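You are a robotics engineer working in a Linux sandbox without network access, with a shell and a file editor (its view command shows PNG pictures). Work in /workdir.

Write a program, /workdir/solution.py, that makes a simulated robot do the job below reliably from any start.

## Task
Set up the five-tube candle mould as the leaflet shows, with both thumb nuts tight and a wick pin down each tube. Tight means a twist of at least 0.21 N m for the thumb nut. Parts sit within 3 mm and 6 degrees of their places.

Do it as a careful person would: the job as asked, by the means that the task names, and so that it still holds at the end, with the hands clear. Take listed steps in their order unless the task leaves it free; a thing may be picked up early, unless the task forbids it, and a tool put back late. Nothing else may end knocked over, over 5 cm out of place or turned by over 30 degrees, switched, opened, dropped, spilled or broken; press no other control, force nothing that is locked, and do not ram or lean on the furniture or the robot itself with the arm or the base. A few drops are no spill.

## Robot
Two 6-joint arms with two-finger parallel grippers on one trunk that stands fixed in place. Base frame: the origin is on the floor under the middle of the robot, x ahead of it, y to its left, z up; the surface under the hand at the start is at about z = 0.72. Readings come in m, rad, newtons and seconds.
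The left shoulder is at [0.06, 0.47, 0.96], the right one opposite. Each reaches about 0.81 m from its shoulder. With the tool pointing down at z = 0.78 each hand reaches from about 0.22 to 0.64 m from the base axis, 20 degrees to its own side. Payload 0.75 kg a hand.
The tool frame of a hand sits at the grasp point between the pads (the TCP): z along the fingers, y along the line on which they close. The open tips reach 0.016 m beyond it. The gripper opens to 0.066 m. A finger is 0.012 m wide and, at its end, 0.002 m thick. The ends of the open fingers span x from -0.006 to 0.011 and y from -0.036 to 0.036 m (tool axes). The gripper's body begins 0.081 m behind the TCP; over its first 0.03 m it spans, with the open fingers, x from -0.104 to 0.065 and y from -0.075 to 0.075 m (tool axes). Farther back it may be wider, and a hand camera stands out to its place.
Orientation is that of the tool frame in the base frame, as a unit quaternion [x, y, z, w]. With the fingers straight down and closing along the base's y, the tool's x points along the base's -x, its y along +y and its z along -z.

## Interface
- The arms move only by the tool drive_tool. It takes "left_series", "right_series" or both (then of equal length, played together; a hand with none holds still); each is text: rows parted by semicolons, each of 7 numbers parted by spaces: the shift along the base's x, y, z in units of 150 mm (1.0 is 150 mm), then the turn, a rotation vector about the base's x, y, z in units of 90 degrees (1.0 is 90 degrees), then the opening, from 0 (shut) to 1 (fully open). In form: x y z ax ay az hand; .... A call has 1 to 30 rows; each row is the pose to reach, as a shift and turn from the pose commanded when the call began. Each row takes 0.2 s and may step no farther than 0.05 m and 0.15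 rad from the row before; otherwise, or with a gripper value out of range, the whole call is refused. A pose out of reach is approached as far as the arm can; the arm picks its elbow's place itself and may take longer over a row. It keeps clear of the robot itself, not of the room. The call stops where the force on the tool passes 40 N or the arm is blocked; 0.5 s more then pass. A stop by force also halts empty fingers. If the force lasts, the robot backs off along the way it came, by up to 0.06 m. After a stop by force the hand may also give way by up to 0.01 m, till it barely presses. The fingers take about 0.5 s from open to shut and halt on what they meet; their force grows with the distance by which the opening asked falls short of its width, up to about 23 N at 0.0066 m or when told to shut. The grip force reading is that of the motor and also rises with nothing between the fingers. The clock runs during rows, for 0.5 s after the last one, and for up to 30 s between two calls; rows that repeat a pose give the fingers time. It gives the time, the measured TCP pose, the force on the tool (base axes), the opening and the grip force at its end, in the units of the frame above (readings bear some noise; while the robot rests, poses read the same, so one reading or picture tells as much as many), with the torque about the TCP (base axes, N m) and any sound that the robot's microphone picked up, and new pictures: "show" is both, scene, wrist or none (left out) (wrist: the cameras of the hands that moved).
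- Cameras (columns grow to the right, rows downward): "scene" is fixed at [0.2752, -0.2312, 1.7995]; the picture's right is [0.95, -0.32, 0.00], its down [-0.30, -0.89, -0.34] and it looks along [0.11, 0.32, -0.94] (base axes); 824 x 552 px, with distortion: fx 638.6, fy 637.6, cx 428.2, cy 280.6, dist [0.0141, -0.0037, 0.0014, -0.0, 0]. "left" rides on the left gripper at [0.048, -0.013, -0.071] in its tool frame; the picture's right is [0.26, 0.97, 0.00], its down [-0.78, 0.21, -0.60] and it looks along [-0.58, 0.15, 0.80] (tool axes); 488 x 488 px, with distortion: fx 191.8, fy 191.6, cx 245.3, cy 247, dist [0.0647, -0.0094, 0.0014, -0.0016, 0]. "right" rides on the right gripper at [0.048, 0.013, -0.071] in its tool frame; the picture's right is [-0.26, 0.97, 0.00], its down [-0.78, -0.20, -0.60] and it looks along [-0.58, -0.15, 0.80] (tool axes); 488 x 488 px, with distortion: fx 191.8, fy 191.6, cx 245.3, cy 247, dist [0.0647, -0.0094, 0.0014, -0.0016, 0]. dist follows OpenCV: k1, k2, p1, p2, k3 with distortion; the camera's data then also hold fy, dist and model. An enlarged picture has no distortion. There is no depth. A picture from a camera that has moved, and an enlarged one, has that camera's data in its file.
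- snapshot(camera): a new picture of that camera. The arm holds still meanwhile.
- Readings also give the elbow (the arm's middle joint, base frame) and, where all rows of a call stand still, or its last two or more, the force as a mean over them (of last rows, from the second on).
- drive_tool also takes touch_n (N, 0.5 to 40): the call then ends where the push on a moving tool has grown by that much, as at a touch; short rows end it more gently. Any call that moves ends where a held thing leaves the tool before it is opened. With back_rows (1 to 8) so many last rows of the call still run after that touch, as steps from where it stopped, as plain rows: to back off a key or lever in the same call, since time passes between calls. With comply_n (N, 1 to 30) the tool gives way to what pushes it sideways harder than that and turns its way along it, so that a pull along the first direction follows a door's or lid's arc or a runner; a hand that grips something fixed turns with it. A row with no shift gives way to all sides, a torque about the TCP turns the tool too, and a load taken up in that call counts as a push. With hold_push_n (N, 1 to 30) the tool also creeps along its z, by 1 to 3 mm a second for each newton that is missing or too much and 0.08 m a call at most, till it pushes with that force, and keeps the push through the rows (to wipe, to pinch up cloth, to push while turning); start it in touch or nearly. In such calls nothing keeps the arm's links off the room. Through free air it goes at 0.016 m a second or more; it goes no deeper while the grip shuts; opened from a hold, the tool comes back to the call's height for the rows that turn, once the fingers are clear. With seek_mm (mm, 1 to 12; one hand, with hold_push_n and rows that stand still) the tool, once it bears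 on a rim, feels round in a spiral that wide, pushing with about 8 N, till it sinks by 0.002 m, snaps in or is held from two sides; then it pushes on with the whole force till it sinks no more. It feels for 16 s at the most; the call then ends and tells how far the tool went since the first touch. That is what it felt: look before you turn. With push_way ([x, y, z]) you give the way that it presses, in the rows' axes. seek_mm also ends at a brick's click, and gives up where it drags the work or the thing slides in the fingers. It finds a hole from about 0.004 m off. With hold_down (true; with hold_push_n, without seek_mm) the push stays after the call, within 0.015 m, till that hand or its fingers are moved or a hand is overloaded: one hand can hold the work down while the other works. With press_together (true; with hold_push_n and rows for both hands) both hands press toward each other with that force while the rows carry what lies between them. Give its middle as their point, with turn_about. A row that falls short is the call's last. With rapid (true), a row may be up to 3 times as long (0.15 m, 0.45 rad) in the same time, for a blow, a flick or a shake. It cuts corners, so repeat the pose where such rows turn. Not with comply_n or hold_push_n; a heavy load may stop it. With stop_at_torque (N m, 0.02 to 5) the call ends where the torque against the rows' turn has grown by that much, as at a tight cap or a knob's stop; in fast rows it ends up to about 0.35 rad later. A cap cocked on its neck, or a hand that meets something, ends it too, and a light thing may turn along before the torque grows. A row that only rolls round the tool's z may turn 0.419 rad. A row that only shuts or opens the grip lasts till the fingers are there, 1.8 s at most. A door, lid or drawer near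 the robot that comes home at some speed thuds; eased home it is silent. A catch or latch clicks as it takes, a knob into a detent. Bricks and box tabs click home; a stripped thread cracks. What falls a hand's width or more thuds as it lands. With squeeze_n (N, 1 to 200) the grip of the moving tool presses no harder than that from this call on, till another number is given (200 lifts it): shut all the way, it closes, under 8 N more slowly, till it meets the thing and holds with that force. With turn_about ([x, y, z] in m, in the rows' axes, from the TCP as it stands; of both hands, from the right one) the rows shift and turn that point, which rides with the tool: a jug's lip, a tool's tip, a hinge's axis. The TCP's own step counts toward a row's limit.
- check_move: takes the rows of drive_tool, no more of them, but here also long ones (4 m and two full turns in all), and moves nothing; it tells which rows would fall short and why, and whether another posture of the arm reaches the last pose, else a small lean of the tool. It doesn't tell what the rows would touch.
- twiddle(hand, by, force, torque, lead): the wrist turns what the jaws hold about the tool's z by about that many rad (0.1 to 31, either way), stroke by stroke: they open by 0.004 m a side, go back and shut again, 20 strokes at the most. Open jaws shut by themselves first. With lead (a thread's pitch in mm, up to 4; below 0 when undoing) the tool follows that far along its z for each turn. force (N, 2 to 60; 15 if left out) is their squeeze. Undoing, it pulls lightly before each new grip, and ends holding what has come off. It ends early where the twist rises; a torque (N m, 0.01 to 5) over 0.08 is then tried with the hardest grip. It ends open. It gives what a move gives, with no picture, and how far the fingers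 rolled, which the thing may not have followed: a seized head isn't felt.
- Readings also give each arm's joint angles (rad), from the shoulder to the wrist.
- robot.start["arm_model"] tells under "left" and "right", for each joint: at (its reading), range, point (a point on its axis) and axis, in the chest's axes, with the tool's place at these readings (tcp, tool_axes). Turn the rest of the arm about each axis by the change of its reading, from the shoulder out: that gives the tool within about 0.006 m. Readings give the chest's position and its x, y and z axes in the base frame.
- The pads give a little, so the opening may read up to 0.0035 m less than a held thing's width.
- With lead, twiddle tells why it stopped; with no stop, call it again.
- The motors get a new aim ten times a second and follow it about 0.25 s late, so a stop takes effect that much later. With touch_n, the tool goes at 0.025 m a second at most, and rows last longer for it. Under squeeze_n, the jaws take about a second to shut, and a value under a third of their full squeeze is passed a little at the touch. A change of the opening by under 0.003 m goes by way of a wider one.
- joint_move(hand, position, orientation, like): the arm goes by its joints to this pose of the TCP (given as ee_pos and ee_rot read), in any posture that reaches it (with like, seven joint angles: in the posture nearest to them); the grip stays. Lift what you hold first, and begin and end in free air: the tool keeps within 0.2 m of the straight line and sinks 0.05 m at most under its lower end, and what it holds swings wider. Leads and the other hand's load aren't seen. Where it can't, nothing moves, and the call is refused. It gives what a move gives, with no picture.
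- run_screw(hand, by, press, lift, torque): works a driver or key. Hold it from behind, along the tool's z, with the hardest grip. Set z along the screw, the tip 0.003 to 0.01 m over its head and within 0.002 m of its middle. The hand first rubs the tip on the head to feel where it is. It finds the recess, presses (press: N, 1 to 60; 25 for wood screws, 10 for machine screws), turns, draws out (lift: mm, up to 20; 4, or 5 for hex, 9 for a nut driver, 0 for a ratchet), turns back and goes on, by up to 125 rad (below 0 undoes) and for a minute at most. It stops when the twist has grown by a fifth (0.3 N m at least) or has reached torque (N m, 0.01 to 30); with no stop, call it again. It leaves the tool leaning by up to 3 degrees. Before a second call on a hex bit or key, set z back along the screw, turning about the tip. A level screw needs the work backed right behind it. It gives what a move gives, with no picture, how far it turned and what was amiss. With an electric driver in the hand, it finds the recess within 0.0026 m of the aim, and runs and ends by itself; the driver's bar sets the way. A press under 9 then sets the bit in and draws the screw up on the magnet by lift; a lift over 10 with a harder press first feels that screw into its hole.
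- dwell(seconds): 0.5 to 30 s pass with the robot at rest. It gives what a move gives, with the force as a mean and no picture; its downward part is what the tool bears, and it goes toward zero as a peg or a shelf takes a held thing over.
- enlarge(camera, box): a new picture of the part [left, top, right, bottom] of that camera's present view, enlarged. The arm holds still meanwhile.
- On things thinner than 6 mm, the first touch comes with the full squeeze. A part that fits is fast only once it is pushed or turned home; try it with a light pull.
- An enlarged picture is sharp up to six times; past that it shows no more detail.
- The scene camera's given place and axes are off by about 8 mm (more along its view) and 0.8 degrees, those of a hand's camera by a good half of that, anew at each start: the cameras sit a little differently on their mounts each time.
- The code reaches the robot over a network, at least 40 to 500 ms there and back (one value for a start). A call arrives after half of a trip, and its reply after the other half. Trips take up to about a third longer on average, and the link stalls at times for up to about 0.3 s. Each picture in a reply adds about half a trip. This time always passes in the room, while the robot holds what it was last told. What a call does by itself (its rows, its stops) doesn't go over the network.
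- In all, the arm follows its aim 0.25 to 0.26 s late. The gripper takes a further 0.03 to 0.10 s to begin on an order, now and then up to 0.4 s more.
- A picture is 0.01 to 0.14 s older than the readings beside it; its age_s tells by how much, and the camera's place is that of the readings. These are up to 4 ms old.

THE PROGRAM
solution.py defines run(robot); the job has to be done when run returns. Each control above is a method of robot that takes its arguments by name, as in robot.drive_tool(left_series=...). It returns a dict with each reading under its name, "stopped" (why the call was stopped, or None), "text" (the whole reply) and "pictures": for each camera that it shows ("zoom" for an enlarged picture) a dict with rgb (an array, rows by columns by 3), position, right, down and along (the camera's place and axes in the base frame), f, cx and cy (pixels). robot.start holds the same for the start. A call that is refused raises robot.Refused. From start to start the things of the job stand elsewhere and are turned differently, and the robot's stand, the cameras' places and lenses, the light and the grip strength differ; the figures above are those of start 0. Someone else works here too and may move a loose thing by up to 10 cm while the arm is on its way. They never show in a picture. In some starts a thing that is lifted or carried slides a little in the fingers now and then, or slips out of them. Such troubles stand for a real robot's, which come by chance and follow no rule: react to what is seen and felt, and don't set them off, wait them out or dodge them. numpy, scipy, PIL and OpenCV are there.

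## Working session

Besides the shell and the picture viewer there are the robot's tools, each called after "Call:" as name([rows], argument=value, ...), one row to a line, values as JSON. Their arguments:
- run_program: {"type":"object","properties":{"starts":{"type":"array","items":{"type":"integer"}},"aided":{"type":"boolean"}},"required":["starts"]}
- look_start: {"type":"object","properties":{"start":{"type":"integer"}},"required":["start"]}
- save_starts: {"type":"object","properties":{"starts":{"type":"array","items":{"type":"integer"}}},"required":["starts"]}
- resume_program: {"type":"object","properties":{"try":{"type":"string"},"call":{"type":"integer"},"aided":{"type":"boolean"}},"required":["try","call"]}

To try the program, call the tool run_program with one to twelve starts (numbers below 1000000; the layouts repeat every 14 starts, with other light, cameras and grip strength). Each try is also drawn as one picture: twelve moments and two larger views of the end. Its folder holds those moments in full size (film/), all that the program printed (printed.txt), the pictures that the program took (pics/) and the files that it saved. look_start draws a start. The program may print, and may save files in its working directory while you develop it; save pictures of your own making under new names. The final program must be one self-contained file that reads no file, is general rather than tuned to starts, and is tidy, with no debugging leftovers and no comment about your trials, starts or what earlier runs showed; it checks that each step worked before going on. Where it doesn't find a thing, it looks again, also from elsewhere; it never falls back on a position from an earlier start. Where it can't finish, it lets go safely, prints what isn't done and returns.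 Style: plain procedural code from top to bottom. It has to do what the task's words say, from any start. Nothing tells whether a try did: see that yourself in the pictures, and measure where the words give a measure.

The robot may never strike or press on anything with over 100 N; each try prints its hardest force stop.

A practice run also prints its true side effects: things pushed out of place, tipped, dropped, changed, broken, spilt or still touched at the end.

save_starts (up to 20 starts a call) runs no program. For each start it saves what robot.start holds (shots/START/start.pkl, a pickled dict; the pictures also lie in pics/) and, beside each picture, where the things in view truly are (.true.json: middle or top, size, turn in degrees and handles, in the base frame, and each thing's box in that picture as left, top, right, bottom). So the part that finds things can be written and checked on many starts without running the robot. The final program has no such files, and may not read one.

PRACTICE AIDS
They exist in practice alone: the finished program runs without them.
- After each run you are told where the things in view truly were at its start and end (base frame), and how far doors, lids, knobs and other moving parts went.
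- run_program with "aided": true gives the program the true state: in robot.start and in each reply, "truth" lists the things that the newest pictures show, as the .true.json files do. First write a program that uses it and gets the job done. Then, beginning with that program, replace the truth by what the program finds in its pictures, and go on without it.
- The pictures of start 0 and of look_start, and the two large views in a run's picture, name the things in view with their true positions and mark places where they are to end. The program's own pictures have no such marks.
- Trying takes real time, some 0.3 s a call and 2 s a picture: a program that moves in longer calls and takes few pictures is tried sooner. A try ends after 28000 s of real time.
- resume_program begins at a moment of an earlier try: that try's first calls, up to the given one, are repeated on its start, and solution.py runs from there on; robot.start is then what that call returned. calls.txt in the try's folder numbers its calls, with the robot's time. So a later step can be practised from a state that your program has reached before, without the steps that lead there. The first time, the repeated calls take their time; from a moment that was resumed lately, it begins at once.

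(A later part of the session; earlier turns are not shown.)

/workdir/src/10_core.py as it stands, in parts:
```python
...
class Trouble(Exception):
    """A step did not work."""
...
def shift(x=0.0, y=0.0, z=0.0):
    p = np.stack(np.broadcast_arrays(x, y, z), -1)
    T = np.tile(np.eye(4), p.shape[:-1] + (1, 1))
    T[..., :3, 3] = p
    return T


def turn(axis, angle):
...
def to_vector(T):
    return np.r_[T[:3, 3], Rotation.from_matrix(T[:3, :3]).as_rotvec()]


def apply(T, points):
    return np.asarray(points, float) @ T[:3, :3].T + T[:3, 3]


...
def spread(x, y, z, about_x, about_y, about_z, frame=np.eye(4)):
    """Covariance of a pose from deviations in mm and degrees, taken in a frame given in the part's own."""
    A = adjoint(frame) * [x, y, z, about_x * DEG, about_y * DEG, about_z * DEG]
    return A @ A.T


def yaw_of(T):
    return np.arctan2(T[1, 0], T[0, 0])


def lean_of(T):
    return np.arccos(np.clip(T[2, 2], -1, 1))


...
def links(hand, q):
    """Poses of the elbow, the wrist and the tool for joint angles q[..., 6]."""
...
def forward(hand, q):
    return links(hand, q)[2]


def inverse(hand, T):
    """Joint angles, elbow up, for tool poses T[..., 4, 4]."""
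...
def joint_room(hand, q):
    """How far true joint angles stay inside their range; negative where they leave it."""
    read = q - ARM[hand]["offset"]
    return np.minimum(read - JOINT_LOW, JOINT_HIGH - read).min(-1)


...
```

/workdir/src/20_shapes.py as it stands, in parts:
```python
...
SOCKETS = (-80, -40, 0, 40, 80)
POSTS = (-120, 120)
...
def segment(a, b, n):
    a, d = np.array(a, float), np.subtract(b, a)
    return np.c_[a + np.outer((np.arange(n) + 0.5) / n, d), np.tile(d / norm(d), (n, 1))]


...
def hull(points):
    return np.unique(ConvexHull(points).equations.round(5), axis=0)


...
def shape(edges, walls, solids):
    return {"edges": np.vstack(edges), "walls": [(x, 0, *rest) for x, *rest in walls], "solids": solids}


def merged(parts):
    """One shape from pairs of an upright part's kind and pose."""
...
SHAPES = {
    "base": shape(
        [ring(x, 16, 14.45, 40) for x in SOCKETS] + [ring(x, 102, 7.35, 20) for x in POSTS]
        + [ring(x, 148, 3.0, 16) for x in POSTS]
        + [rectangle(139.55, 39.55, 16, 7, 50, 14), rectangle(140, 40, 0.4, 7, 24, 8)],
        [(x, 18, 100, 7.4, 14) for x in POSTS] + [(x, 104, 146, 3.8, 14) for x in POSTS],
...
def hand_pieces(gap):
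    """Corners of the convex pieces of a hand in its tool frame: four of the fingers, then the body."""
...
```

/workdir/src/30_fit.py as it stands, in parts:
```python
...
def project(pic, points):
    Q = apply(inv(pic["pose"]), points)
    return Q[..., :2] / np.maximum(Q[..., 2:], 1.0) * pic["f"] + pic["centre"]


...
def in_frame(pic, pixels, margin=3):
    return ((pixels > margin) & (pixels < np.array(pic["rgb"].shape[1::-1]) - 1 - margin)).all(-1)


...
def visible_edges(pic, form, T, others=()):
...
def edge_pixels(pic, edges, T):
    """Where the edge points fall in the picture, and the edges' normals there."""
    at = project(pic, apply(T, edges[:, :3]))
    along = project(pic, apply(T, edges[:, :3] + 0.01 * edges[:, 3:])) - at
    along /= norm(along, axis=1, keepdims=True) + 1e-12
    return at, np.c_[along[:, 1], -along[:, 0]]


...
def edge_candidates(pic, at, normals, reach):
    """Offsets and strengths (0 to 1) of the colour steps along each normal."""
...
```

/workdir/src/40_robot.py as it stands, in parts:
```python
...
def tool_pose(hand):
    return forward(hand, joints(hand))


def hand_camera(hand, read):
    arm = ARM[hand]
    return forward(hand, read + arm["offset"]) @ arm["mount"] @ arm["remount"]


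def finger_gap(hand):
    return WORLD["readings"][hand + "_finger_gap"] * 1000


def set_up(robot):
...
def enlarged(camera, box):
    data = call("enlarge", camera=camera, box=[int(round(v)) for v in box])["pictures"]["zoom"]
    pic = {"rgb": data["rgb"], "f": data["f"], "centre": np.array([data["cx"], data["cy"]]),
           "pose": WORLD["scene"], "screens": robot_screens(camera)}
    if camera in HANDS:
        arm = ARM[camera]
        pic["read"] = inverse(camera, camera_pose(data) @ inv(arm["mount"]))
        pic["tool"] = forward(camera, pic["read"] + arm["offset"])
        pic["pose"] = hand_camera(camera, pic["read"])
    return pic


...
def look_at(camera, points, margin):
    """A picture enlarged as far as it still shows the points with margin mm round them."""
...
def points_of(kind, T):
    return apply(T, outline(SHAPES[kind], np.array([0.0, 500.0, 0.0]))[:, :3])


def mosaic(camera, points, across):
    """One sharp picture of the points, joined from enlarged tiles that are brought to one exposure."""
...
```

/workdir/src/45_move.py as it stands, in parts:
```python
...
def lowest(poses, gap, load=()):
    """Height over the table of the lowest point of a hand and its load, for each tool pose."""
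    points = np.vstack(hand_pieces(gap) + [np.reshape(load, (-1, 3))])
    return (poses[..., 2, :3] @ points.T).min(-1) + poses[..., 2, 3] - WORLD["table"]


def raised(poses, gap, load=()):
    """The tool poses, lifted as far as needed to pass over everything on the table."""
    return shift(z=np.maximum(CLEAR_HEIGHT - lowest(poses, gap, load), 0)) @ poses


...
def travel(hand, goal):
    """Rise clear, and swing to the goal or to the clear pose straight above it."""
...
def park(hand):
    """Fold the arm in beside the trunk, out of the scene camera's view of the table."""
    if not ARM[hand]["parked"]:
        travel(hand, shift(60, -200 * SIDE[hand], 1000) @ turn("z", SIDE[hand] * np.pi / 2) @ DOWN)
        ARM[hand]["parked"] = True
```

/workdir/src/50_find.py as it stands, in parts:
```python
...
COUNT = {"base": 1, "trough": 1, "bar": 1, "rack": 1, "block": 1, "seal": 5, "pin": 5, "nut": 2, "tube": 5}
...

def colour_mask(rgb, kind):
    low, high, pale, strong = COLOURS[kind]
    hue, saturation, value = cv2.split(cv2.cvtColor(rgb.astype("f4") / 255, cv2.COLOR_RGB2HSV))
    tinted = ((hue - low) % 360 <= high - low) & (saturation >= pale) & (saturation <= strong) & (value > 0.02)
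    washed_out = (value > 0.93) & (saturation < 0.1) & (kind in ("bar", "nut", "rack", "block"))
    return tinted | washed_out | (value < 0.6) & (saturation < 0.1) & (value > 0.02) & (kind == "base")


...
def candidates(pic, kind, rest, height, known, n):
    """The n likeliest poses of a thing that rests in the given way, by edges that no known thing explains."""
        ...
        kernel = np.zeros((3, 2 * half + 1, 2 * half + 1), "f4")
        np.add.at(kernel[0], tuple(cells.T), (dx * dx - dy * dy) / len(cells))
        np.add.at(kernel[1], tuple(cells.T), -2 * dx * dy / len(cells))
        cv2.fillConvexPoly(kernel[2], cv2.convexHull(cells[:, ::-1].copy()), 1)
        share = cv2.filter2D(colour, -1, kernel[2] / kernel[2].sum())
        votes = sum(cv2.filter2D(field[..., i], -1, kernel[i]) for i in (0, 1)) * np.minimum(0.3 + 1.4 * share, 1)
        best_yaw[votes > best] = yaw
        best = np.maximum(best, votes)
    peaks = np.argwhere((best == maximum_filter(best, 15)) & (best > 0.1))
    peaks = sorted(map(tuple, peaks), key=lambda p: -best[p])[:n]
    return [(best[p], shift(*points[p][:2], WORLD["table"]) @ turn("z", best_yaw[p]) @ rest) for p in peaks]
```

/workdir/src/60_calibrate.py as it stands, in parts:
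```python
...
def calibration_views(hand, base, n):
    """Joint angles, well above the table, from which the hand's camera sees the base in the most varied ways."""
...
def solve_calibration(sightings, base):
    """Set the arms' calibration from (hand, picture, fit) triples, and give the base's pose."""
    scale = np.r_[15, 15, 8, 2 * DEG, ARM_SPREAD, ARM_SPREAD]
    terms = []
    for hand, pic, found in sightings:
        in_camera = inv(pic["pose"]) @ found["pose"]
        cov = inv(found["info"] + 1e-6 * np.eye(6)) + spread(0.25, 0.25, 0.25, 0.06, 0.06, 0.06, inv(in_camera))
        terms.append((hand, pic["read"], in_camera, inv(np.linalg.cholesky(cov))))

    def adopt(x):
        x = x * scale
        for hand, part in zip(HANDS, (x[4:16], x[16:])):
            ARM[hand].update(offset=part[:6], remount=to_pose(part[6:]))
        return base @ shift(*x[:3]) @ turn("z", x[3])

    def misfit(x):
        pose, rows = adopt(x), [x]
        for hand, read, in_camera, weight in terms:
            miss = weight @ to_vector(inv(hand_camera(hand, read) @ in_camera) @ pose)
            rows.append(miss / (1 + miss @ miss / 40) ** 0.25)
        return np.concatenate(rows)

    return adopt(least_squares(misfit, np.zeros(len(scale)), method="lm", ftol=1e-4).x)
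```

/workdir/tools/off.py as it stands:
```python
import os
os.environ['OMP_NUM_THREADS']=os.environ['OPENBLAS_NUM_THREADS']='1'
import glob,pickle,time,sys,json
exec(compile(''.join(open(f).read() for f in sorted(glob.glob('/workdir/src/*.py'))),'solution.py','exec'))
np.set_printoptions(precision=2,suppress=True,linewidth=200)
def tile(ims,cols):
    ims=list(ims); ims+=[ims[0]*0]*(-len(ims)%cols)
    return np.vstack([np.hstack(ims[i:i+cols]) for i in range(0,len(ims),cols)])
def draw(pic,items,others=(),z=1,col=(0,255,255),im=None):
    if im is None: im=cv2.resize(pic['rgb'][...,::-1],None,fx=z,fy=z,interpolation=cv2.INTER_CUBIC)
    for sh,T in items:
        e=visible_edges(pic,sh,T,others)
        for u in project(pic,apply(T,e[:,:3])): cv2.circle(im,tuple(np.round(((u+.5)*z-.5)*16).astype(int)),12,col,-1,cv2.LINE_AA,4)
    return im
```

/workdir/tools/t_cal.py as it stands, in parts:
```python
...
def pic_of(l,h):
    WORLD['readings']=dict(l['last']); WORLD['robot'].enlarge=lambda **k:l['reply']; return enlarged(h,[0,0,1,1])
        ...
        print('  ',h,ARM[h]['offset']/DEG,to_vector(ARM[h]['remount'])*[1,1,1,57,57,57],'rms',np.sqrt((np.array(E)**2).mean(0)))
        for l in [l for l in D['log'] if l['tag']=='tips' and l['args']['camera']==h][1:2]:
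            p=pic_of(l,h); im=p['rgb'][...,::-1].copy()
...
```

View /workdir/v/a.jpg

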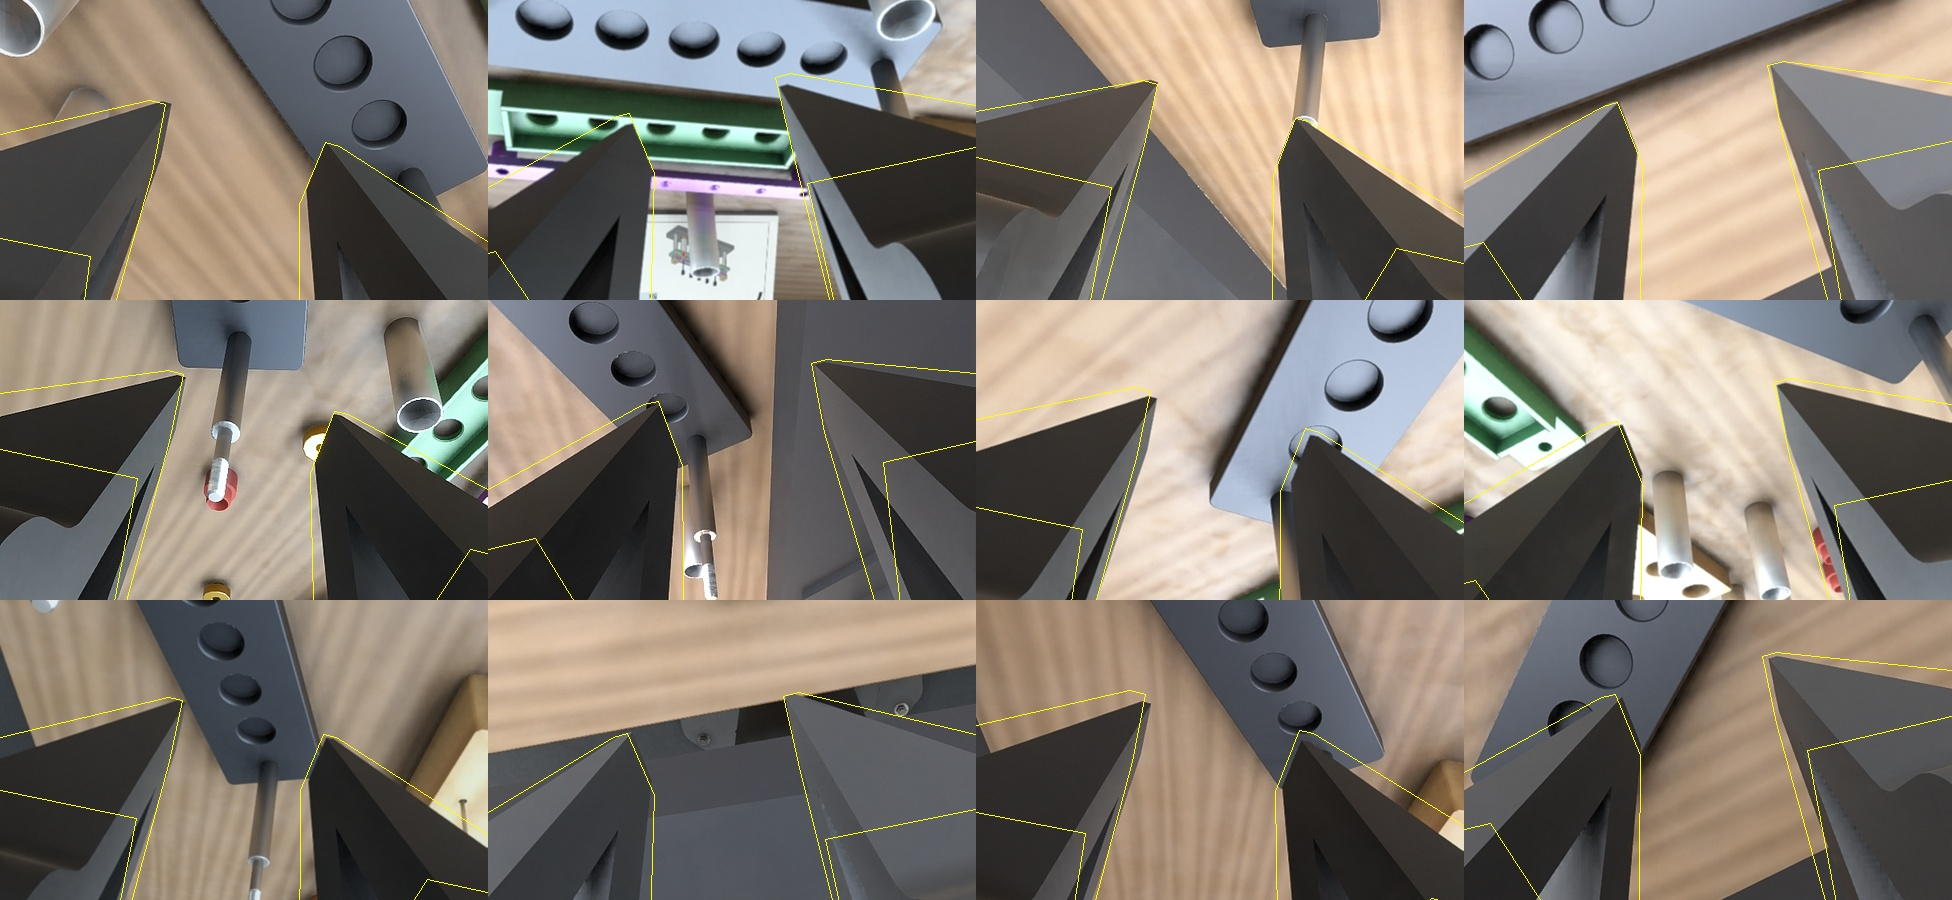

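```bash
cd /workdir && python3 - <<'E'
s=open('tools/t_cal.py').read()
s=s.replace("ims=[]\n","ims=[]; TIPS={}\n",1).replace("        for l in [l for l in D['log'] if l['tag']=='tips' and l['args']['camera']==h][1:2]:","""        TIPS[s,h]=[(pic_of(l,h),finger_gap(h)) for l in D['log'] if l['tag']=='tips' and l['args']['camera']==h]
        for l in [l for l in D['log'] if l['tag']=='tips' and l['args']['camera']==h][1:2]:""")+"pickle.dump(TIPS,open('v/tips.pkl','wb'))\n"
open('/tmp/a.py','w').write(s)
E
python3 /tmp/a.py 3 14 >/dev/null; cat > /tmp/b.py <<'E'
exec(open('tools/off.py').read())
T=pickle.load(open('v/tips.pkl','rb')); ims=[]
for k in ((15,'left'),(19,'right')):
    for p,g in T[k]:
        ims.append((255*(p['rgb'][60:,:,::-1]/255.)**.6).astype('u1')); print(g)
cv2.imwrite('v/a.jpg',tile(ims,3))
E
python3 /tmp/b.py
```

```text
65.9
25.9
12.8
65.8
26.200000000000003
13.4
```

View /workdir/v/a.jpg

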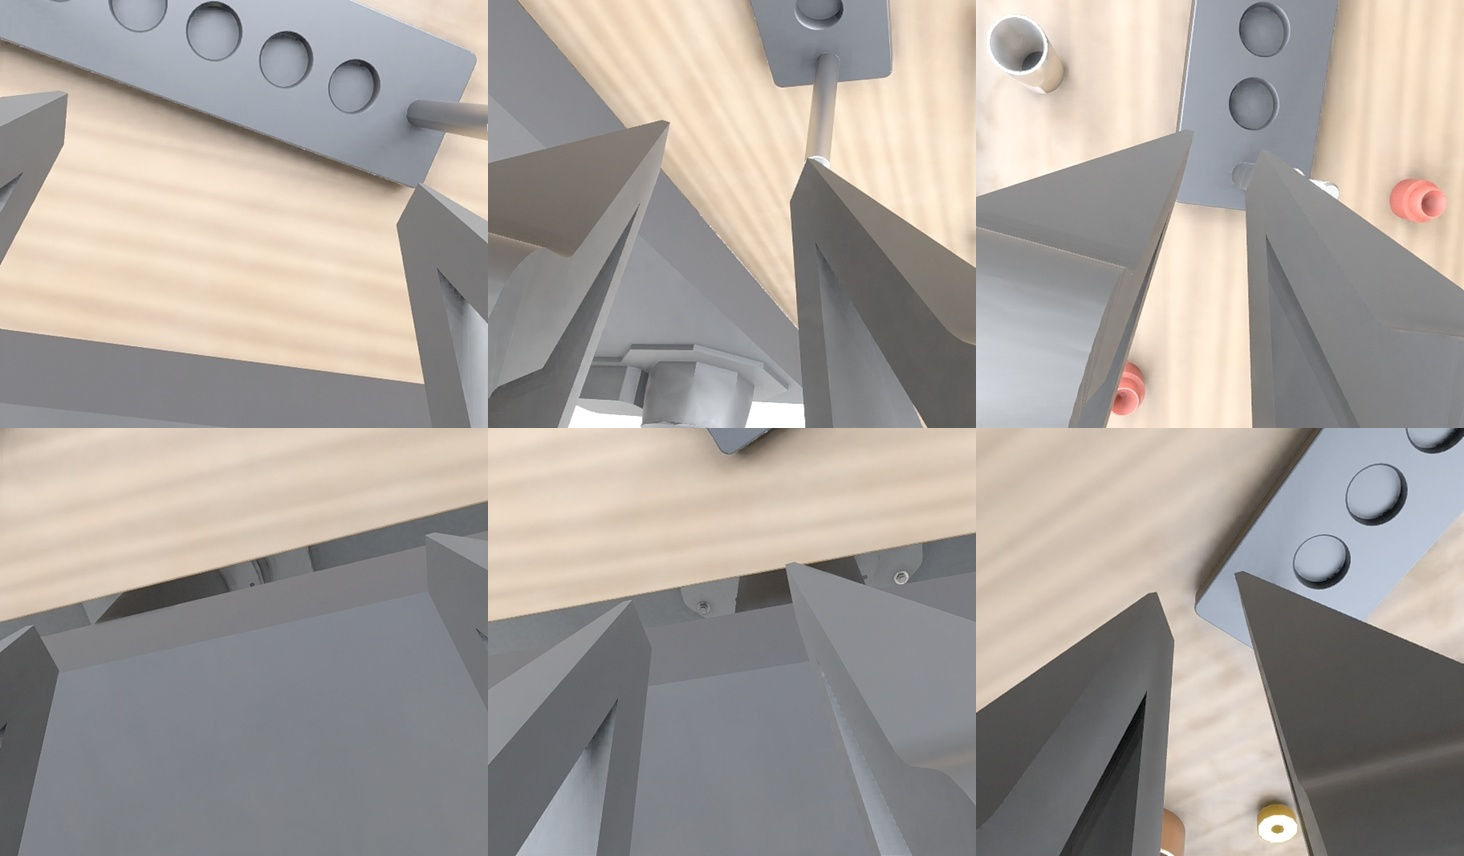

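```bash
cd /workdir && cat > /tmp/b.py <<'E'
exec(open('tools/off.py').read())
TP=pickle.load(open('v/tips.pkl','rb')); K=list(TP)
def form(g,m):
    xa,ya,y0,xb,xc,yc,xd,yd=m; E=[]
    for s in(1,-1):
        f=lambda x,y,z:(x,s*(g/2+y),z)
        E+=[segment(f(xa,ya,16),f(xc,yc,-10),20),segment(f(xa,y0,16),f(xb,y0,16),10),segment(f(xb,y0,16),f(xd,yd,-10),20)]
    return shape(E,[],[])
m=np.array([8.5,1.5,0,-3.5,14.5,14,-13,2.]); X={k:np.zeros(3) for k in K}
for it in range(8):
    obs=[]
    for i,k in enumerate(K):
        for p,g in TP[k]:
            p['screens']=[]; F=form(g,m)
            r=fit([p],F,p['tool']@shift(*X[k]),spread(2,2,2,.1,.1,.1) if it<3 else spread(.4,.4,.4,.05,.05,.05),draws=12); T=r['pose']
            at,n=edge_pixels(p,F['edges'],T); o,s=edge_candidates(p,at,n,8); w=s*np.exp(-.5*(o/[5,4,3,3,2,2,1.5,1.5][it])**2); b=w.argmax(1); I=np.arange(len(b))
            obs.append((i,p,g,at+n*o[I,b][:,None],n,w[I,b]*in_frame(p,at),r['score']))
    def res(x):
        R=[x[8:]/1.5*3]
        for i,p,g,t,n,w,_ in obs: R.append(((project(p,apply(p['tool']@shift(*x[8+3*i:11+3*i]),form(g,x[:8])['edges'][:,:3]))-t)*n).sum(1)*w)
        return np.concatenate(R)
    r=least_squares(res,np.r_[m,np.ravel([X[k] for k in K])],max_nfev=3); m=r.x[:8]; X={k:r.x[8+3*i:11+3*i] for i,k in enumerate(K)}
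    print(m,r.fun.std(),np.mean([o[-1] for o in obs]))
A=np.array(list(X.values())); print(A.T, A.mean(0),A.std(0))
E
time python3 /tmp/b.py
```

```text
[  9.81  -0.88  -0.09  -1.63  14.33  12.76 -10.65   2.2 ] 2.2751881600601784 0.3612031705097731
[  8.49   1.24  -0.11  -1.66  13.44  13.41 -10.85   2.43] 0.6194932247379504 0.5129632440231828
[  8.25   1.75  -0.11  -1.66  13.4   13.28 -10.81   2.44] 0.4899827468187376 0.7111584897843047
[  8.26   1.75  -0.11  -1.65  13.4   13.28 -10.81   2.44] 0.4794606895542153 0.7005653279906726
[  8.26   1.75  -0.11  -1.65  13.4   13.28 -10.8    2.44] 0.44788581858189425 0.7004078062345594
[  8.26   1.75  -0.11  -1.65  13.4   13.28 -10.8    2.44] 0.4476707807621987 0.7004540750605679
[  8.25   1.76  -0.11  -1.66  13.39  13.29 -10.8    2.44] 0.42635851926987933 0.7005514203770808
[  8.25   1.76  -0.11  -1.66  13.39  13.29 -10.8    2.44] 0.4270624365731195 0.7002718968057623
[[ 0.21 -0.29  0.75  1.04 -0.11  0.86 -0.23 -0.13  0.76  0.43 -1.18  0.08  0.64  0.28  0.03  0.49 -0.21 -0.61 -2.27 -0.43  0.14 -0.25]
 [ 0.66  0.3  -0.12  0.24  0.31  0.46  1.43  0.55  0.5   0.22  0.96  0.9   0.16  0.5  -0.51  0.06 -0.52 -0.1   0.29  0.61 -0.4   1.32]
 [ 1.37 -2.01  0.23 -0.31  0.48 -1.67 -0.06  0.01 -0.96  0.44  0.28 -0.09 -0.55  1.36 -0.5  -1.22  0.3   0.25  2.42 -0.62  0.54  0.72]] [0.   0.36 0.02] [0.72 0.51 0.99]
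real	0m30.461s
user	0m30.196s
sys	0m0.256s
```

```bash
cd /workdir && cat > /tmp/b.py <<'E'
exec(open('tools/off.py').read())
for run in ('runs/005_start15','runs/005_start19'):
  D=pickle.load(open(run+'/log.pkl','rb'))['log']
  for a,b in zip(D,D[1:]):
    if b['tag']=='tips':
        a,b=a['reply']['pictures']['zoom'],b['reply']['pictures']['zoom']; k=b['f']/a['f']
        M=np.array([[k,0,b['cx']-k*a['cx']],[0,k,b['cy']-k*a['cy']]]); g=lambda i:cv2.cvtColor(i,cv2.COLOR_RGB2GRAY).astype('f4')
        w=cv2.warpAffine(g(a['rgb']),M,(488,488),flags=cv2.INTER_CUBIC)
        cc,W=cv2.findTransformECC(w,g(b['rgb']),np.eye(2,3,dtype='f4'),cv2.MOTION_AFFINE); print(round(k,2),W@[244,244,1]-244,(W[0,0]-1)*1000,a['cx'],b['cx'])
E
python3 /tmp/b.py
```

```text
1.82 [0.35 0.26] -1.0625124 244.9 244.2
1.82 [0.36 0.29] -0.40119886 244.9 244.2
1.82 [0.3  0.24] -0.67454576 244.9 244.2
1.82 [0.33 0.12] -1.7653704 244.9 244.2
1.82 [0.51 0.13] -1.7166138 244.9 244.2
1.82 [0.33 0.14] -1.255393 244.9 244.2
1.82 [0.4  0.27] -0.48071146 244.9 244.2
1.82 [0.44 0.27] -0.023663044 244.9 244.2
1.82 [0.44 0.11] -0.03427267 244.9 244.2
1.82 [0.26 0.19] 0.004053116 244.9 244.2
1.82 [0.31 0.15] -1.6513467 244.9 244.2
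1.82 [0.41 0.17] -0.6724596 244.9 244.2
```

```bash
cd /workdir && python3 - <<'E'
s=open('src/40_robot.py').read()
s=s.replace('np.array([data["cx"], data["cy"]]),','np.array([data["cx"], data["cy"]]) - 0.5,')
open('src/40_robot.py','w').write(s)
s=open('src/20_shapes.py').read()
s+='''def fingertips(gap):
    """The outline of the fingertips as their own camera sees it."""
    edges = []
    for s in (1, -1):
        outer, back, corner, heel, inner = ((x, s * (gap / 2 + y), z) for x, y, z in (
            (8.25, 1.75, 16), (13.4, 13.3, -10), (8.25, -0.1, 16), (-1.65, -0.1, 16), (-10.8, 2.45, -10)))
        edges += [segment(outer, back, 20), segment(corner, heel, 10), segment(heel, inner, 20)]
    return shape(edges, [], [])


'''
open('src/20_shapes.py','w').write(s)

s=open('src/60_calibrate.py').read()
s=s.replace('''from (hand, picture, fit) triples, and give''','''from sightings of the base and the fingertips, and give''')
s=s.replace("for hand, pic, found in sightings:","for hand, what, pic, found in sightings:")
s=s.replace('terms.append((hand, pic["read"]','terms.append((hand, what, pic["read"]')
s=s.replace('''        for hand, read, in_camera, weight in terms:
            miss = weight @ to_vector(inv(hand_camera(hand, read) @ in_camera) @ pose)''','''        for hand, what, read, in_camera, weight in terms:
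            arm = ARM[hand]
            camera = inv(pose) @ hand_camera(hand, read) if what == "base" else arm["mount"] @ arm["remount"]
            miss = weight @ to_vector(camera @ in_camera)''')
s+='''def calibrate():
    """Find the base, then learn from views of it where the hands and the three cameras truly are."""
    pic = overview()
    guesses = candidates(pic, "base", np.eye(4), 16, [], 4)
    fits = [fit([pic], SHAPES["base"], T, spread(5, 5, 12, 1, 1, 1.5)) for T in guesses]
    if not fits or max(f["score"] for f in fits) < 0.45:
        raise Trouble("the mould base is not in sight")
    first = base = guesses[np.argmax([f["score"] for f in fits])]
    sightings = []
    for hand in HANDS:
        ARM[hand]["gap"], good = 50.0, 0
        for q in calibration_views(hand, base, 7):
            travel(hand, forward(hand, q))
            pic = look_at(hand, points_of("base", base), 40 if good < 2 else 20)
            doubt = spread(10, 10, 10, 3, 3, 3, inv(base) @ pic["pose"]) * (1 if good < 2 else 0.4)
            found = fit([pic], SHAPES["base"], base, doubt, draws=60)
            if found["score"] > 0.42:
                sightings.append((hand, "base", pic, found))
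                good += 1
            if sum(s[:2] == (hand, "tips") for s in sightings) < 3:
                tips = fingertips(finger_gap(hand))
                pic = dict(look_at(hand, apply(tool_pose(hand), tips["edges"][:, :3]), 5), screens=[])
                found = fit([pic], tips, pic["tool"], spread(5, 5, 5, 0.4, 0.4, 0.4), draws=40)
                if found["score"] > 0.55:
                    sightings.append((hand, "tips", pic, found))
            base = solve_calibration(sightings, first)
        park(hand)
        if good < 4:
            raise Trouble("the %s hand's camera can't make out the mould base" % hand)
    WORLD["table"] = base[2, 3]
    pic = look_at("scene", points_of("base", base), 40)
    found = fit([pic], SHAPES["base"], base, spread(12, 12, 12, 1, 1, 1), draws=60)
    WORLD["scene"] = base @ inv(found["pose"]) @ WORLD["scene"]
    THINGS.append({"kind": "base", "pose": base, "slot": 0, "seat": np.eye(4)})


'''
open('src/60_calibrate.py','w').write(s)

s=open('src/50_find.py').read()
a,b=s.index('COUNT = '),s.index('def colour_mask')
s=s[:a]+'''COUNT = {"base": 1, "trough": 1, "bar": 1, "rack": 1, "block": 1, "cup": 4, "seal": 5, "nut": 2, "tube": 5, "pin": 5}

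# Range of hue (degrees) and of saturation by which a kind of thing is known.
COLOURS = {"base": (170, 300, 0.0, 0.6), "trough": (80, 175, 0.07, 1), "bar": (255, 335, 0.05, 1),
           "rack": (10, 70, 0.0, 1), "block": (10, 70, 0.0, 1), "cup": (0, 45, 0.0, 1), "seal": (335, 375, 0.4, 1),
           "pin": (195, 250, 0.2, 1), "nut": (34, 75, 0.0, 1), "tube": (0, 360, 0.0, 0.3)}

# The ways a thing can rest: its pose over a point of the table, and the height of its clearest edges.
RESTS = {kind: [(np.eye(4), height)] for kind, height in (
    ("base", 16), ("trough", 22), ("bar", 22), ("rack", 20), ("block", 50), ("cup", 35), ("seal", 30), ("nut", 12),
    ("tube", 80))}
RESTS["pin"] = [(shift(z=4), 126)]


'''+s[b:]
s=s.replace("return [(best[p], shift(*points[p][:2], WORLD[\"table\"]) @ turn(\"z\", best_yaw[p]) @ rest) for p in peaks]","return [shift(*points[p][:2], WORLD[\"table\"]) @ turn(\"z\", best_yaw[p]) @ rest for p in peaks]")
s=s.replace("(best > 0.1))","(best > 0.25))")
s+='''def of_kind(kind):
    return [t for t in THINGS if t["kind"] == kind]


def loose(kind=None):
    return [t for t in THINGS if t["slot"] is None and kind in (None, t["kind"])]


def besides(thing):
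    return [t for t in THINGS if t is not thing]


def base_pose():
    return of_kind("base")[0]["pose"]


def mould_shape():
    return merged([(t["kind"], t["seat"]) for t in THINGS if t["slot"] is not None])


def set_base(pose):
    for thing in THINGS:
        if thing["slot"] is not None:
            thing["pose"] = pose @ thing["seat"]


def overlaps(kind, pose):
    """Whether a thing at this pose would reach into a known one."""
    points = points_of(kind, pose)
    for other in THINGS:
        if (kind, other["kind"]) not in (("tube", "rack"), ("rack", "tube")):
            local = apply(inv(other["pose"]), points) + [0, 0, 3]
            if any(((local @ s[:, :3].T + s[:, 3]).max(1) < -2).sum() > 3 for s in SHAPES[other["kind"]]["solids"]):
                return True
    return False


def rest_doubt(kind, pose, across, up):
    """How far the pose of a thing that rests on the table may be off."""
    lean = 1.0 if kind == "pin" else 0.15
    spin = 8 if kind == "nut" else 1.5
    middle = shift(*points_of(kind, pose).mean(0))
    return spread(across, across, up, lean, lean, spin, inv(pose) @ middle)


def take_stock(pic):
    """Check the loose things that the picture should show, and search it for those that are missing."""
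    for thing in loose():
        form = SHAPES[thing["kind"]]
        if len(visible_edges(pic, form, thing["pose"], besides(thing))) > 0.45 * len(form["edges"]):
            found = fit([pic], form, thing["pose"], rest_doubt(thing["kind"], thing["pose"], 2.5, 1.5), besides(thing), 8)
            thing["pose"] = found["pose"]
            if found["score"] < 0.48:
                THINGS[:] = besides(thing)
    for kind, count in COUNT.items():
        for rest, height in RESTS[kind]:
            if len(of_kind(kind)) < count:
                fits = [fit([pic], SHAPES[kind], T, rest_doubt(kind, T, 2, 2.5), THINGS, 8)
                        for T in candidates(pic, kind, rest, height, THINGS, count + 7)]
                for found in sorted(fits, key=lambda f: -f["score"]):
                    if len(of_kind(kind)) < count and found["score"] > 0.48 and not overlaps(kind, found["pose"]):
                        THINGS.append({"kind": kind, "pose": found["pose"], "slot": None})


def table_points():
    x, y = np.meshgrid(np.arange(190, 780, 15), np.arange(-480, 570, 15))
    return np.c_[x.ravel(), y.ravel(), np.full(x.size, WORLD["table"] + 20)]


def overview():
    for hand in HANDS:
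        park(hand)
    WORLD["overview"] = mosaic("scene", table_points(), 3)
    return WORLD["overview"]


def survey():
    take_stock(overview())


'''
open('src/50_find.py','w').write(s)
E
cat > src/70_plan.py <<'E'
# ---------------------------------------------------------------- planning how to take and set a part
# For each part: where along the base it goes and at what height, how far it slides into its seat,
# its width between the fingers, and the height on it at which the pads take it.

PARTS = {
    "seal": {"slots": SOCKETS, "seat": 8, "depth": 8, "width": 26, "hold": 17},
    "tube": {"slots": SOCKETS, "seat": 26, "depth": 12, "width": 24, "hold": 62},
    "trough": {"slots": (0,), "seat": 102, "depth": 46, "width": 48, "hold": 11},
    "bar": {"slots": (0,), "seat": 112, "depth": 36, "width": 18, "hold": 17},
    "nut": {"slots": POSTS, "seat": 134, "depth": 14, "width": 27.5, "hold": 8},
    "pin": {"slots": SOCKETS, "seat": 29, "depth": 105, "width": 13, "hold": 114},
}
PAD = np.array([3.0, 0.0, 10.0])
TAKE_ROOM, LEAVE_ROOM = 14, 7


def slot_pose(kind, slot):
    return base_pose() @ shift(slot, 0, PARTS[kind]["seat"])


def grasps(kind):
    """Tool poses in the part's frame that take it, and how awkward each is."""
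    hold = PARTS[kind]["hold"]
    if COUNT[kind] == 1:
        ways = [(x, tilt, roll) for x in (-20, 0, 20) for tilt in range(-36, 37, 12) for roll in range(-32, 33, 8)]
    else:
        ways = [(0, tilt, 0) for tilt in range(-48, 49, 6)]
    x, tilt, roll = np.array(ways, float).T
    poses = shift(x, 0, hold + np.abs(tilt) / 30) @ turn("x", roll * DEG) @ turn("y", tilt * DEG) @ DOWN @ shift(*-PAD)
    return poses, (x / 10) ** 2 + (tilt / 20) ** 2 + np.abs(roll) / 4


def spins(kind):
    return turn("z", np.arange(0, 360, 180 if COUNT[kind] == 1 else 10) * DEG)


def clearance(hand, tool, gap, things):
    """The gap between the hand or forearm at each tool pose and the things on the table."""
    pieces = hand_pieces(gap)
    solids, corners = [hull(piece) for piece in pieces], np.vstack(pieces)
    points = np.vstack([points_of(t["kind"], t["pose"]) for t in things])
    points = points[np.unique(points // 3, axis=0, return_index=True)[1]]
    points = points[points[:, 2] > WORLD["table"] + 5]
    tall = points[points[:, 2] > WORLD["table"] + 100]
    elbows, wrists, _ = links(hand, inverse(hand, tool))
    gaps = []
    for T, elbow, wrist in zip(tool, elbows[:, :3, 3], wrists[:, :3, 3]):
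        local = apply(inv(T), points)
        local = local[(np.abs(local - [-19, 0, -92]) < [105, 95, 128]).all(1)]
        gap = min((local @ s[:, :3].T + s[:, 3]).max(1).min(initial=20) for s in solids)
        along = np.clip((tall - wrist) @ (elbow - wrist) / norm(elbow - wrist) ** 2, 0, 1)
        forearm = norm(tall - wrist - np.outer(along, elbow - wrist), axis=1).min() - 45
        body = apply(T, corners[corners[:, 2] < -65]) - [0, 0, WORLD["table"]]
        leaflet = (max(660, T[0, 3] + 20) + 0.7 * body[:, 2] - body[:, 0]).min()
        gaps.append(min(gap, forearm, leaflet, (body[:, 2].min() - 24) / 2))
    return np.array(gaps)


def pose_costs(hand, tool, kind, grasp, room, things):
    """How bad each tool pose is for reach and clearance; infinite where it won't do."""
    gap = PARTS[kind]["width"] + room
    high = raised(tool, gap, points_of(kind, inv(grasp)))
    q, q_high = inverse(hand, tool), inverse(hand, shift(z=10) @ high)
    reach = np.minimum(joint_room(hand, q), joint_room(hand, q_high))
    usable = (reach > 0.02) & (np.abs(q - q_high).max(1) < 1.5) & (lowest(tool, gap) > 0.5)
    costs = np.full(len(tool), np.inf)
    if usable.any():
        free = clearance(hand, tool[usable], gap, things)
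        cramped = np.maximum(9 - free, 0) ** 2 / 6 + 8 * np.maximum(0.25 - reach[usable], 0)
        costs[usable] = np.where(free > 0.5, cramped + 0.1 * np.abs(q[usable][:, [3, 5]]).sum(1), np.inf)
    return costs


def plan(thing, target):
    """The best way for one hand to carry a part to a target pose: cost, hand, tool poses there and here."""
    kind, best = thing["kind"], {"cost": np.inf}
    poses, awkward = grasps(kind)
    for i in np.argsort(awkward):
        for hand in HANDS:
            if awkward[i] < best["cost"]:
                take, leave = thing["pose"] @ spins(kind) @ poses[i], target @ spins(kind) @ poses[i]
                if (joint_room(hand, inverse(hand, leave)) > 0).any():
                    taking = pose_costs(hand, take, kind, poses[i], TAKE_ROOM, besides(thing))
                    if awkward[i] + taking.min() < best["cost"]:
                        leaving = pose_costs(hand, shift(z=3) @ leave, kind, poses[i], LEAVE_ROOM, besides(thing))
                        cost = awkward[i] + taking.min() + leaving.min()
                        if cost < best["cost"]:
                            best = {"cost": cost, "hand": hand, "take": take[taking.argmin()], "leave": leave[leaving.argmin()]}
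    return best


E
cat > tools/t_plan.py <<'E'
exec(open('tools/off.py').read())
import types
cv2.setNumThreads(1)
M=pickle.load(open('v/mos.pkl','rb')); ST=pickle.load(open('shots/0/start.pkl','rb'))
C=pickle.load(open('v/things.pkl','rb')) if os.path.exists('v/things.pkl') else {}
for s in M:
    set_up(types.SimpleNamespace(start=ST)); pic,tr=M[s]
    if s not in C:
        tb=[t for t in tr if t['name']=='mould base'][0]
        B=fit([pic],SHAPES['base'],candidates(pic,'base',np.eye(4),16,[],1)[0],spread(5,5,12,1,1,1.5))['pose']
        y=tb['yaw']*DEG; y+=np.pi*round((yaw_of(B)-y)/np.pi); U=shift(tb['centre'][0]*1000,tb['centre'][1]*1000,720)@turn('z',y); pic['pose']=U@inv(B)@pic['pose']
        THINGS.append(dict(kind='base',pose=U,slot=0,seat=np.eye(4))); take_stock(pic); C[s]=list(THINGS); pic.pop('smooth')
        e=[min(norm(t['pose'][:2,3]-np.array(u['centre'][:2])*1000) for t in THINGS) for u in tr]
        print(s,{k:len(of_kind(k)) for k in COUNT if len(of_kind(k))!=COUNT[k]},'max err %.1f'%max(e),'z',np.array([t['pose'][2,3]-720 for t in THINGS]).round(0))
        pickle.dump(C,open('v/things.pkl','wb'))
C=pickle.load(open('v/things.pkl','rb'))
for s in C:
    THINGS[:]=C[s]; print('layout',s%14,end=': '); t0=time.time()
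    for kind,P in PARTS.items():
        print(kind,end=' ')
        for slot in sorted(P['slots'],key=lambda x:slot_pose(kind,x)[1,3]):
            th=min(loose(kind),key=lambda t:t['pose'][1,3]); p=plan(th,slot_pose(kind,slot))
            print('%s%.0f/%.0f'%(p['hand'][0],lean_of(p['take']@DOWN)/DEG,p['cost']) if 'hand' in p else 'X',end=' ')
            th.update(pose=slot_pose(kind,slot),slot=slot)
    print('t %.0f'%(time.time()-t0))
E
rm -f v/things.pkl; time python3 tools/t_plan.py
```

```text
3 {'cup': 2} max err 2.3 z [ 0. -1. -0.  0. -2. -0. -0. -0. -0. -1. -0. -0.  0.  0.  0.  0. -1. -0.  0.  4.  4.  4.  3.  4.]
6 {'cup': 3} max err 3.5 z [ 0. -1. -1. -1. -4.  0. -0.  1. -1. -0. -0. -0. -0.  0.  0. -0. -1.  0.  0.  0.  4.  4.  4.  4.  4.]
9 {'cup': 0} max err 1.9 z [ 0. -1. -1. -1. -3. -0. -1. -0. -1. -0. -0. -0. -0. -0. -0. -0.  0.  4.  4.  4.  4.  4.]
14 {} max err 1.4 z [ 0. -1. -0.  0. -2. -0. -0. -0.  0. -0. -0. -0. -0. -0.  0. -0.  0.  0. -0.  0. -0.  4.  4.  4.  5.  4.]
15 {'cup': 3} max err 2.8 z [ 0. -0. -0.  0. -2. -0. -0. -1. -0. -0. -1. -0. -0.  0. -0. -1. -1. -0.  1.  1.  4.  4.  4.  3.  4.]
16 {'cup': 0} max err 4.5 z [ 0. -0. -0. -2. -3. -1. -0. -0.  0. -0.  0. -0. -1. -0.  0. -0. -1.  4.  4.  4.  4.  4.]
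18 {'cup': 2} max err 1.9 z [ 0. -0. -0. -1. -2.  0. -1. -0.  0.  0. -0. -0.  0.  0.  0. -1. -0. -1. -1.  4.  4.  4.  4.  4.]
19 {} max err 1.6 z [ 0. -1. -1. -1. -2. -1. -1. -0. -0.  0. -0.  0. -0. -0. -0.  0. -0.  1. -0. -0.  0.  4.  4.  4.  4.  4.]
21 {'cup': 0} max err 0.8 z [ 0.  1.  0. -0. -2. -0. -0. -0. -0. -0. -0. -0.  0.  0. -0. -0. -0.  4.  4.  4.  4.  4.]
22 {'cup': 2} max err 3.4 z [ 0. -1. -1. -0. -2.  1. -0. -1. -1. -0. -0. -0. -0. -0. -0. -0. -0. -1.  0.  4.  4.  4.  3.  4.]
24 {} max err 7.0 z [ 0.  2.  0.  2. -0.  0. -2.  0.  0.  0.  0.  0.  0.  0. -0. -0. -1. -0. -0. -0. -0.  4.  4.  4.  4.  4.]
25 {'cup': 2} max err 1.5 z [ 0.  0. -0. -1. -2.  0. -0. -0. -1. -0. -0. -1.  0. -0. -0. -0.  0.  0. -0.  4.  4.  4.  4.  4.]
26 {} max err 2.9 z [ 0.  0. -0. -0. -2. -1.  0.  0. -0. -0. -1. -1. -1. -0.  0. -0.  0. -0. -0. -0. -0.  4.  4.  4.  4.  4.]
27 {} max err 3.8 z [ 0. -0. -1. -2. -2.  0.  0. -0.  0.  0. -0. -0. -1. -0.  0. -0. -0. -0. -0.  0.  0.  4.  4.  3.  4.  4.]
layout 3: seal r18/5 r12/5 l18/6 l12/5 l18/8 tube r6/0 l36/4 l24/1 l30/3 l12/0 trough X bar r39/31 nut r0/0 l18/3 pin r0/2 r0/2 r13/2 r18/4 r30/5 t 3
layout 6: seal l24/6 l6/3 l0/2 l0/2 l24/6 tube r18/1 l12/1 l24/1 l0/0 l0/0 trough X bar X nut r6/0 l0/0 pin r25/4 r25/5 r37/7 r43/8 X t 3
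layout 9: seal l36/9 l24/6 l12/5 l24/7 l24/6 tube r12/0 l30/2 l18/1 l12/0 l0/0 trough r12/2 bar r8/5 nut r0/0 r12/1 pin r1/2 r1/2 r1/2 r1/2 r7/2 t 3
layout 0: seal l18/6 l12/5 l6/3 l0/2 l24/8 tube l24/2 l42/6 l12/0 l6/0 l30/3 trough X bar l34/25 nut r24/2 l18/2 pin r36/6 r42/8 r48/11 X X t 2
layout 1: seal l18/5 l0/3 l0/2 l0/2 l24/6 tube l18/1 l6/0 l0/0 l0/0 l0/0 trough l12/2 bar l37/12 nut r24/3 X pin r1/2 r1/2 r7/2 r19/3 r24/4 t 3
layout 2: seal l18/5 l24/6 l0/2 l6/3 l24/5 tube l0/0 l0/0 l0/0 l36/5 l18/2 trough l0/1 bar l24/6 nut r30/4 l18/1 pin r42/8 r48/10 X X X t 2
layout 4: seal l24/5 l18/5 l0/3 l0/2 l24/5 tube l0/0 l0/0 l0/0 l0/0 l0/0 trough l24/4 bar l34/20 nut r12/1 l30/5 pin r19/3 r18/3 r25/4 r30/6 r42/7 t 3
layout 5: seal l42/12 l30/7 l18/5 l6/4 l24/7 tube r30/3 l36/4 l24/2 l12/0 l6/0 trough X bar l42/27 nut r6/1 X pin r1/2 r7/2 r1/2 r13/2 r6/2 t 3
layout 7: seal r18/7 r18/6 l12/5 l0/3 l24/7 tube r36/4 l30/2 l18/1 l12/0 l0/0 trough r36/6 bar r39/17 nut r18/2 r18/2 pin r1/2 r1/2 r1/2 r1/2 r1/2 t 3
layout 8: seal r18/5 l18/6 l12/5 l6/3 l24/6 tube r6/0 l24/2 l18/1 l42/8 l0/0 trough X bar X nut r0/0 r36/9 pin r7/2 r13/3 r19/4 r25/5 r37/7 t 3
layout 10: seal l24/5 l0/2 X l0/2 l24/5 tube l36/5 l6/0 l0/0 l0/0 l0/0 trough l12/2 bar l29/16 nut r0/0 X pin r0/2 r13/3 r18/4 r31/6 r43/8 t 3
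layout 11: seal X l30/8 l18/6 l24/8 l24/6 tube r36/5 l30/4 l24/2 l18/1 l12/1 trough r12/1 bar r24/5 nut r6/0 r30/4 pin r1/2 r1/2 r13/2 r19/4 r31/5 t 3
layout 12: seal l24/6 l12/4 l0/3 l0/2 l24/6 tube r18/1 l18/1 l12/0 l0/0 l0/0 trough X bar X nut r6/0 l30/4 pin r25/3 r25/5 r31/6 r43/8 r48/11 t 3
layout 13: seal l24/5 l0/2 l0/3 l12/5 l24/5 tube l12/1 l6/0 l12/1 l0/0 l36/4 trough l12/2 bar l29/14 nut r6/0 l0/0 pin r19/4 r31/5 r42/7 r48/10 X t 3
real	3m7.137s
user	3m5.316s
sys	0m1.749s
```

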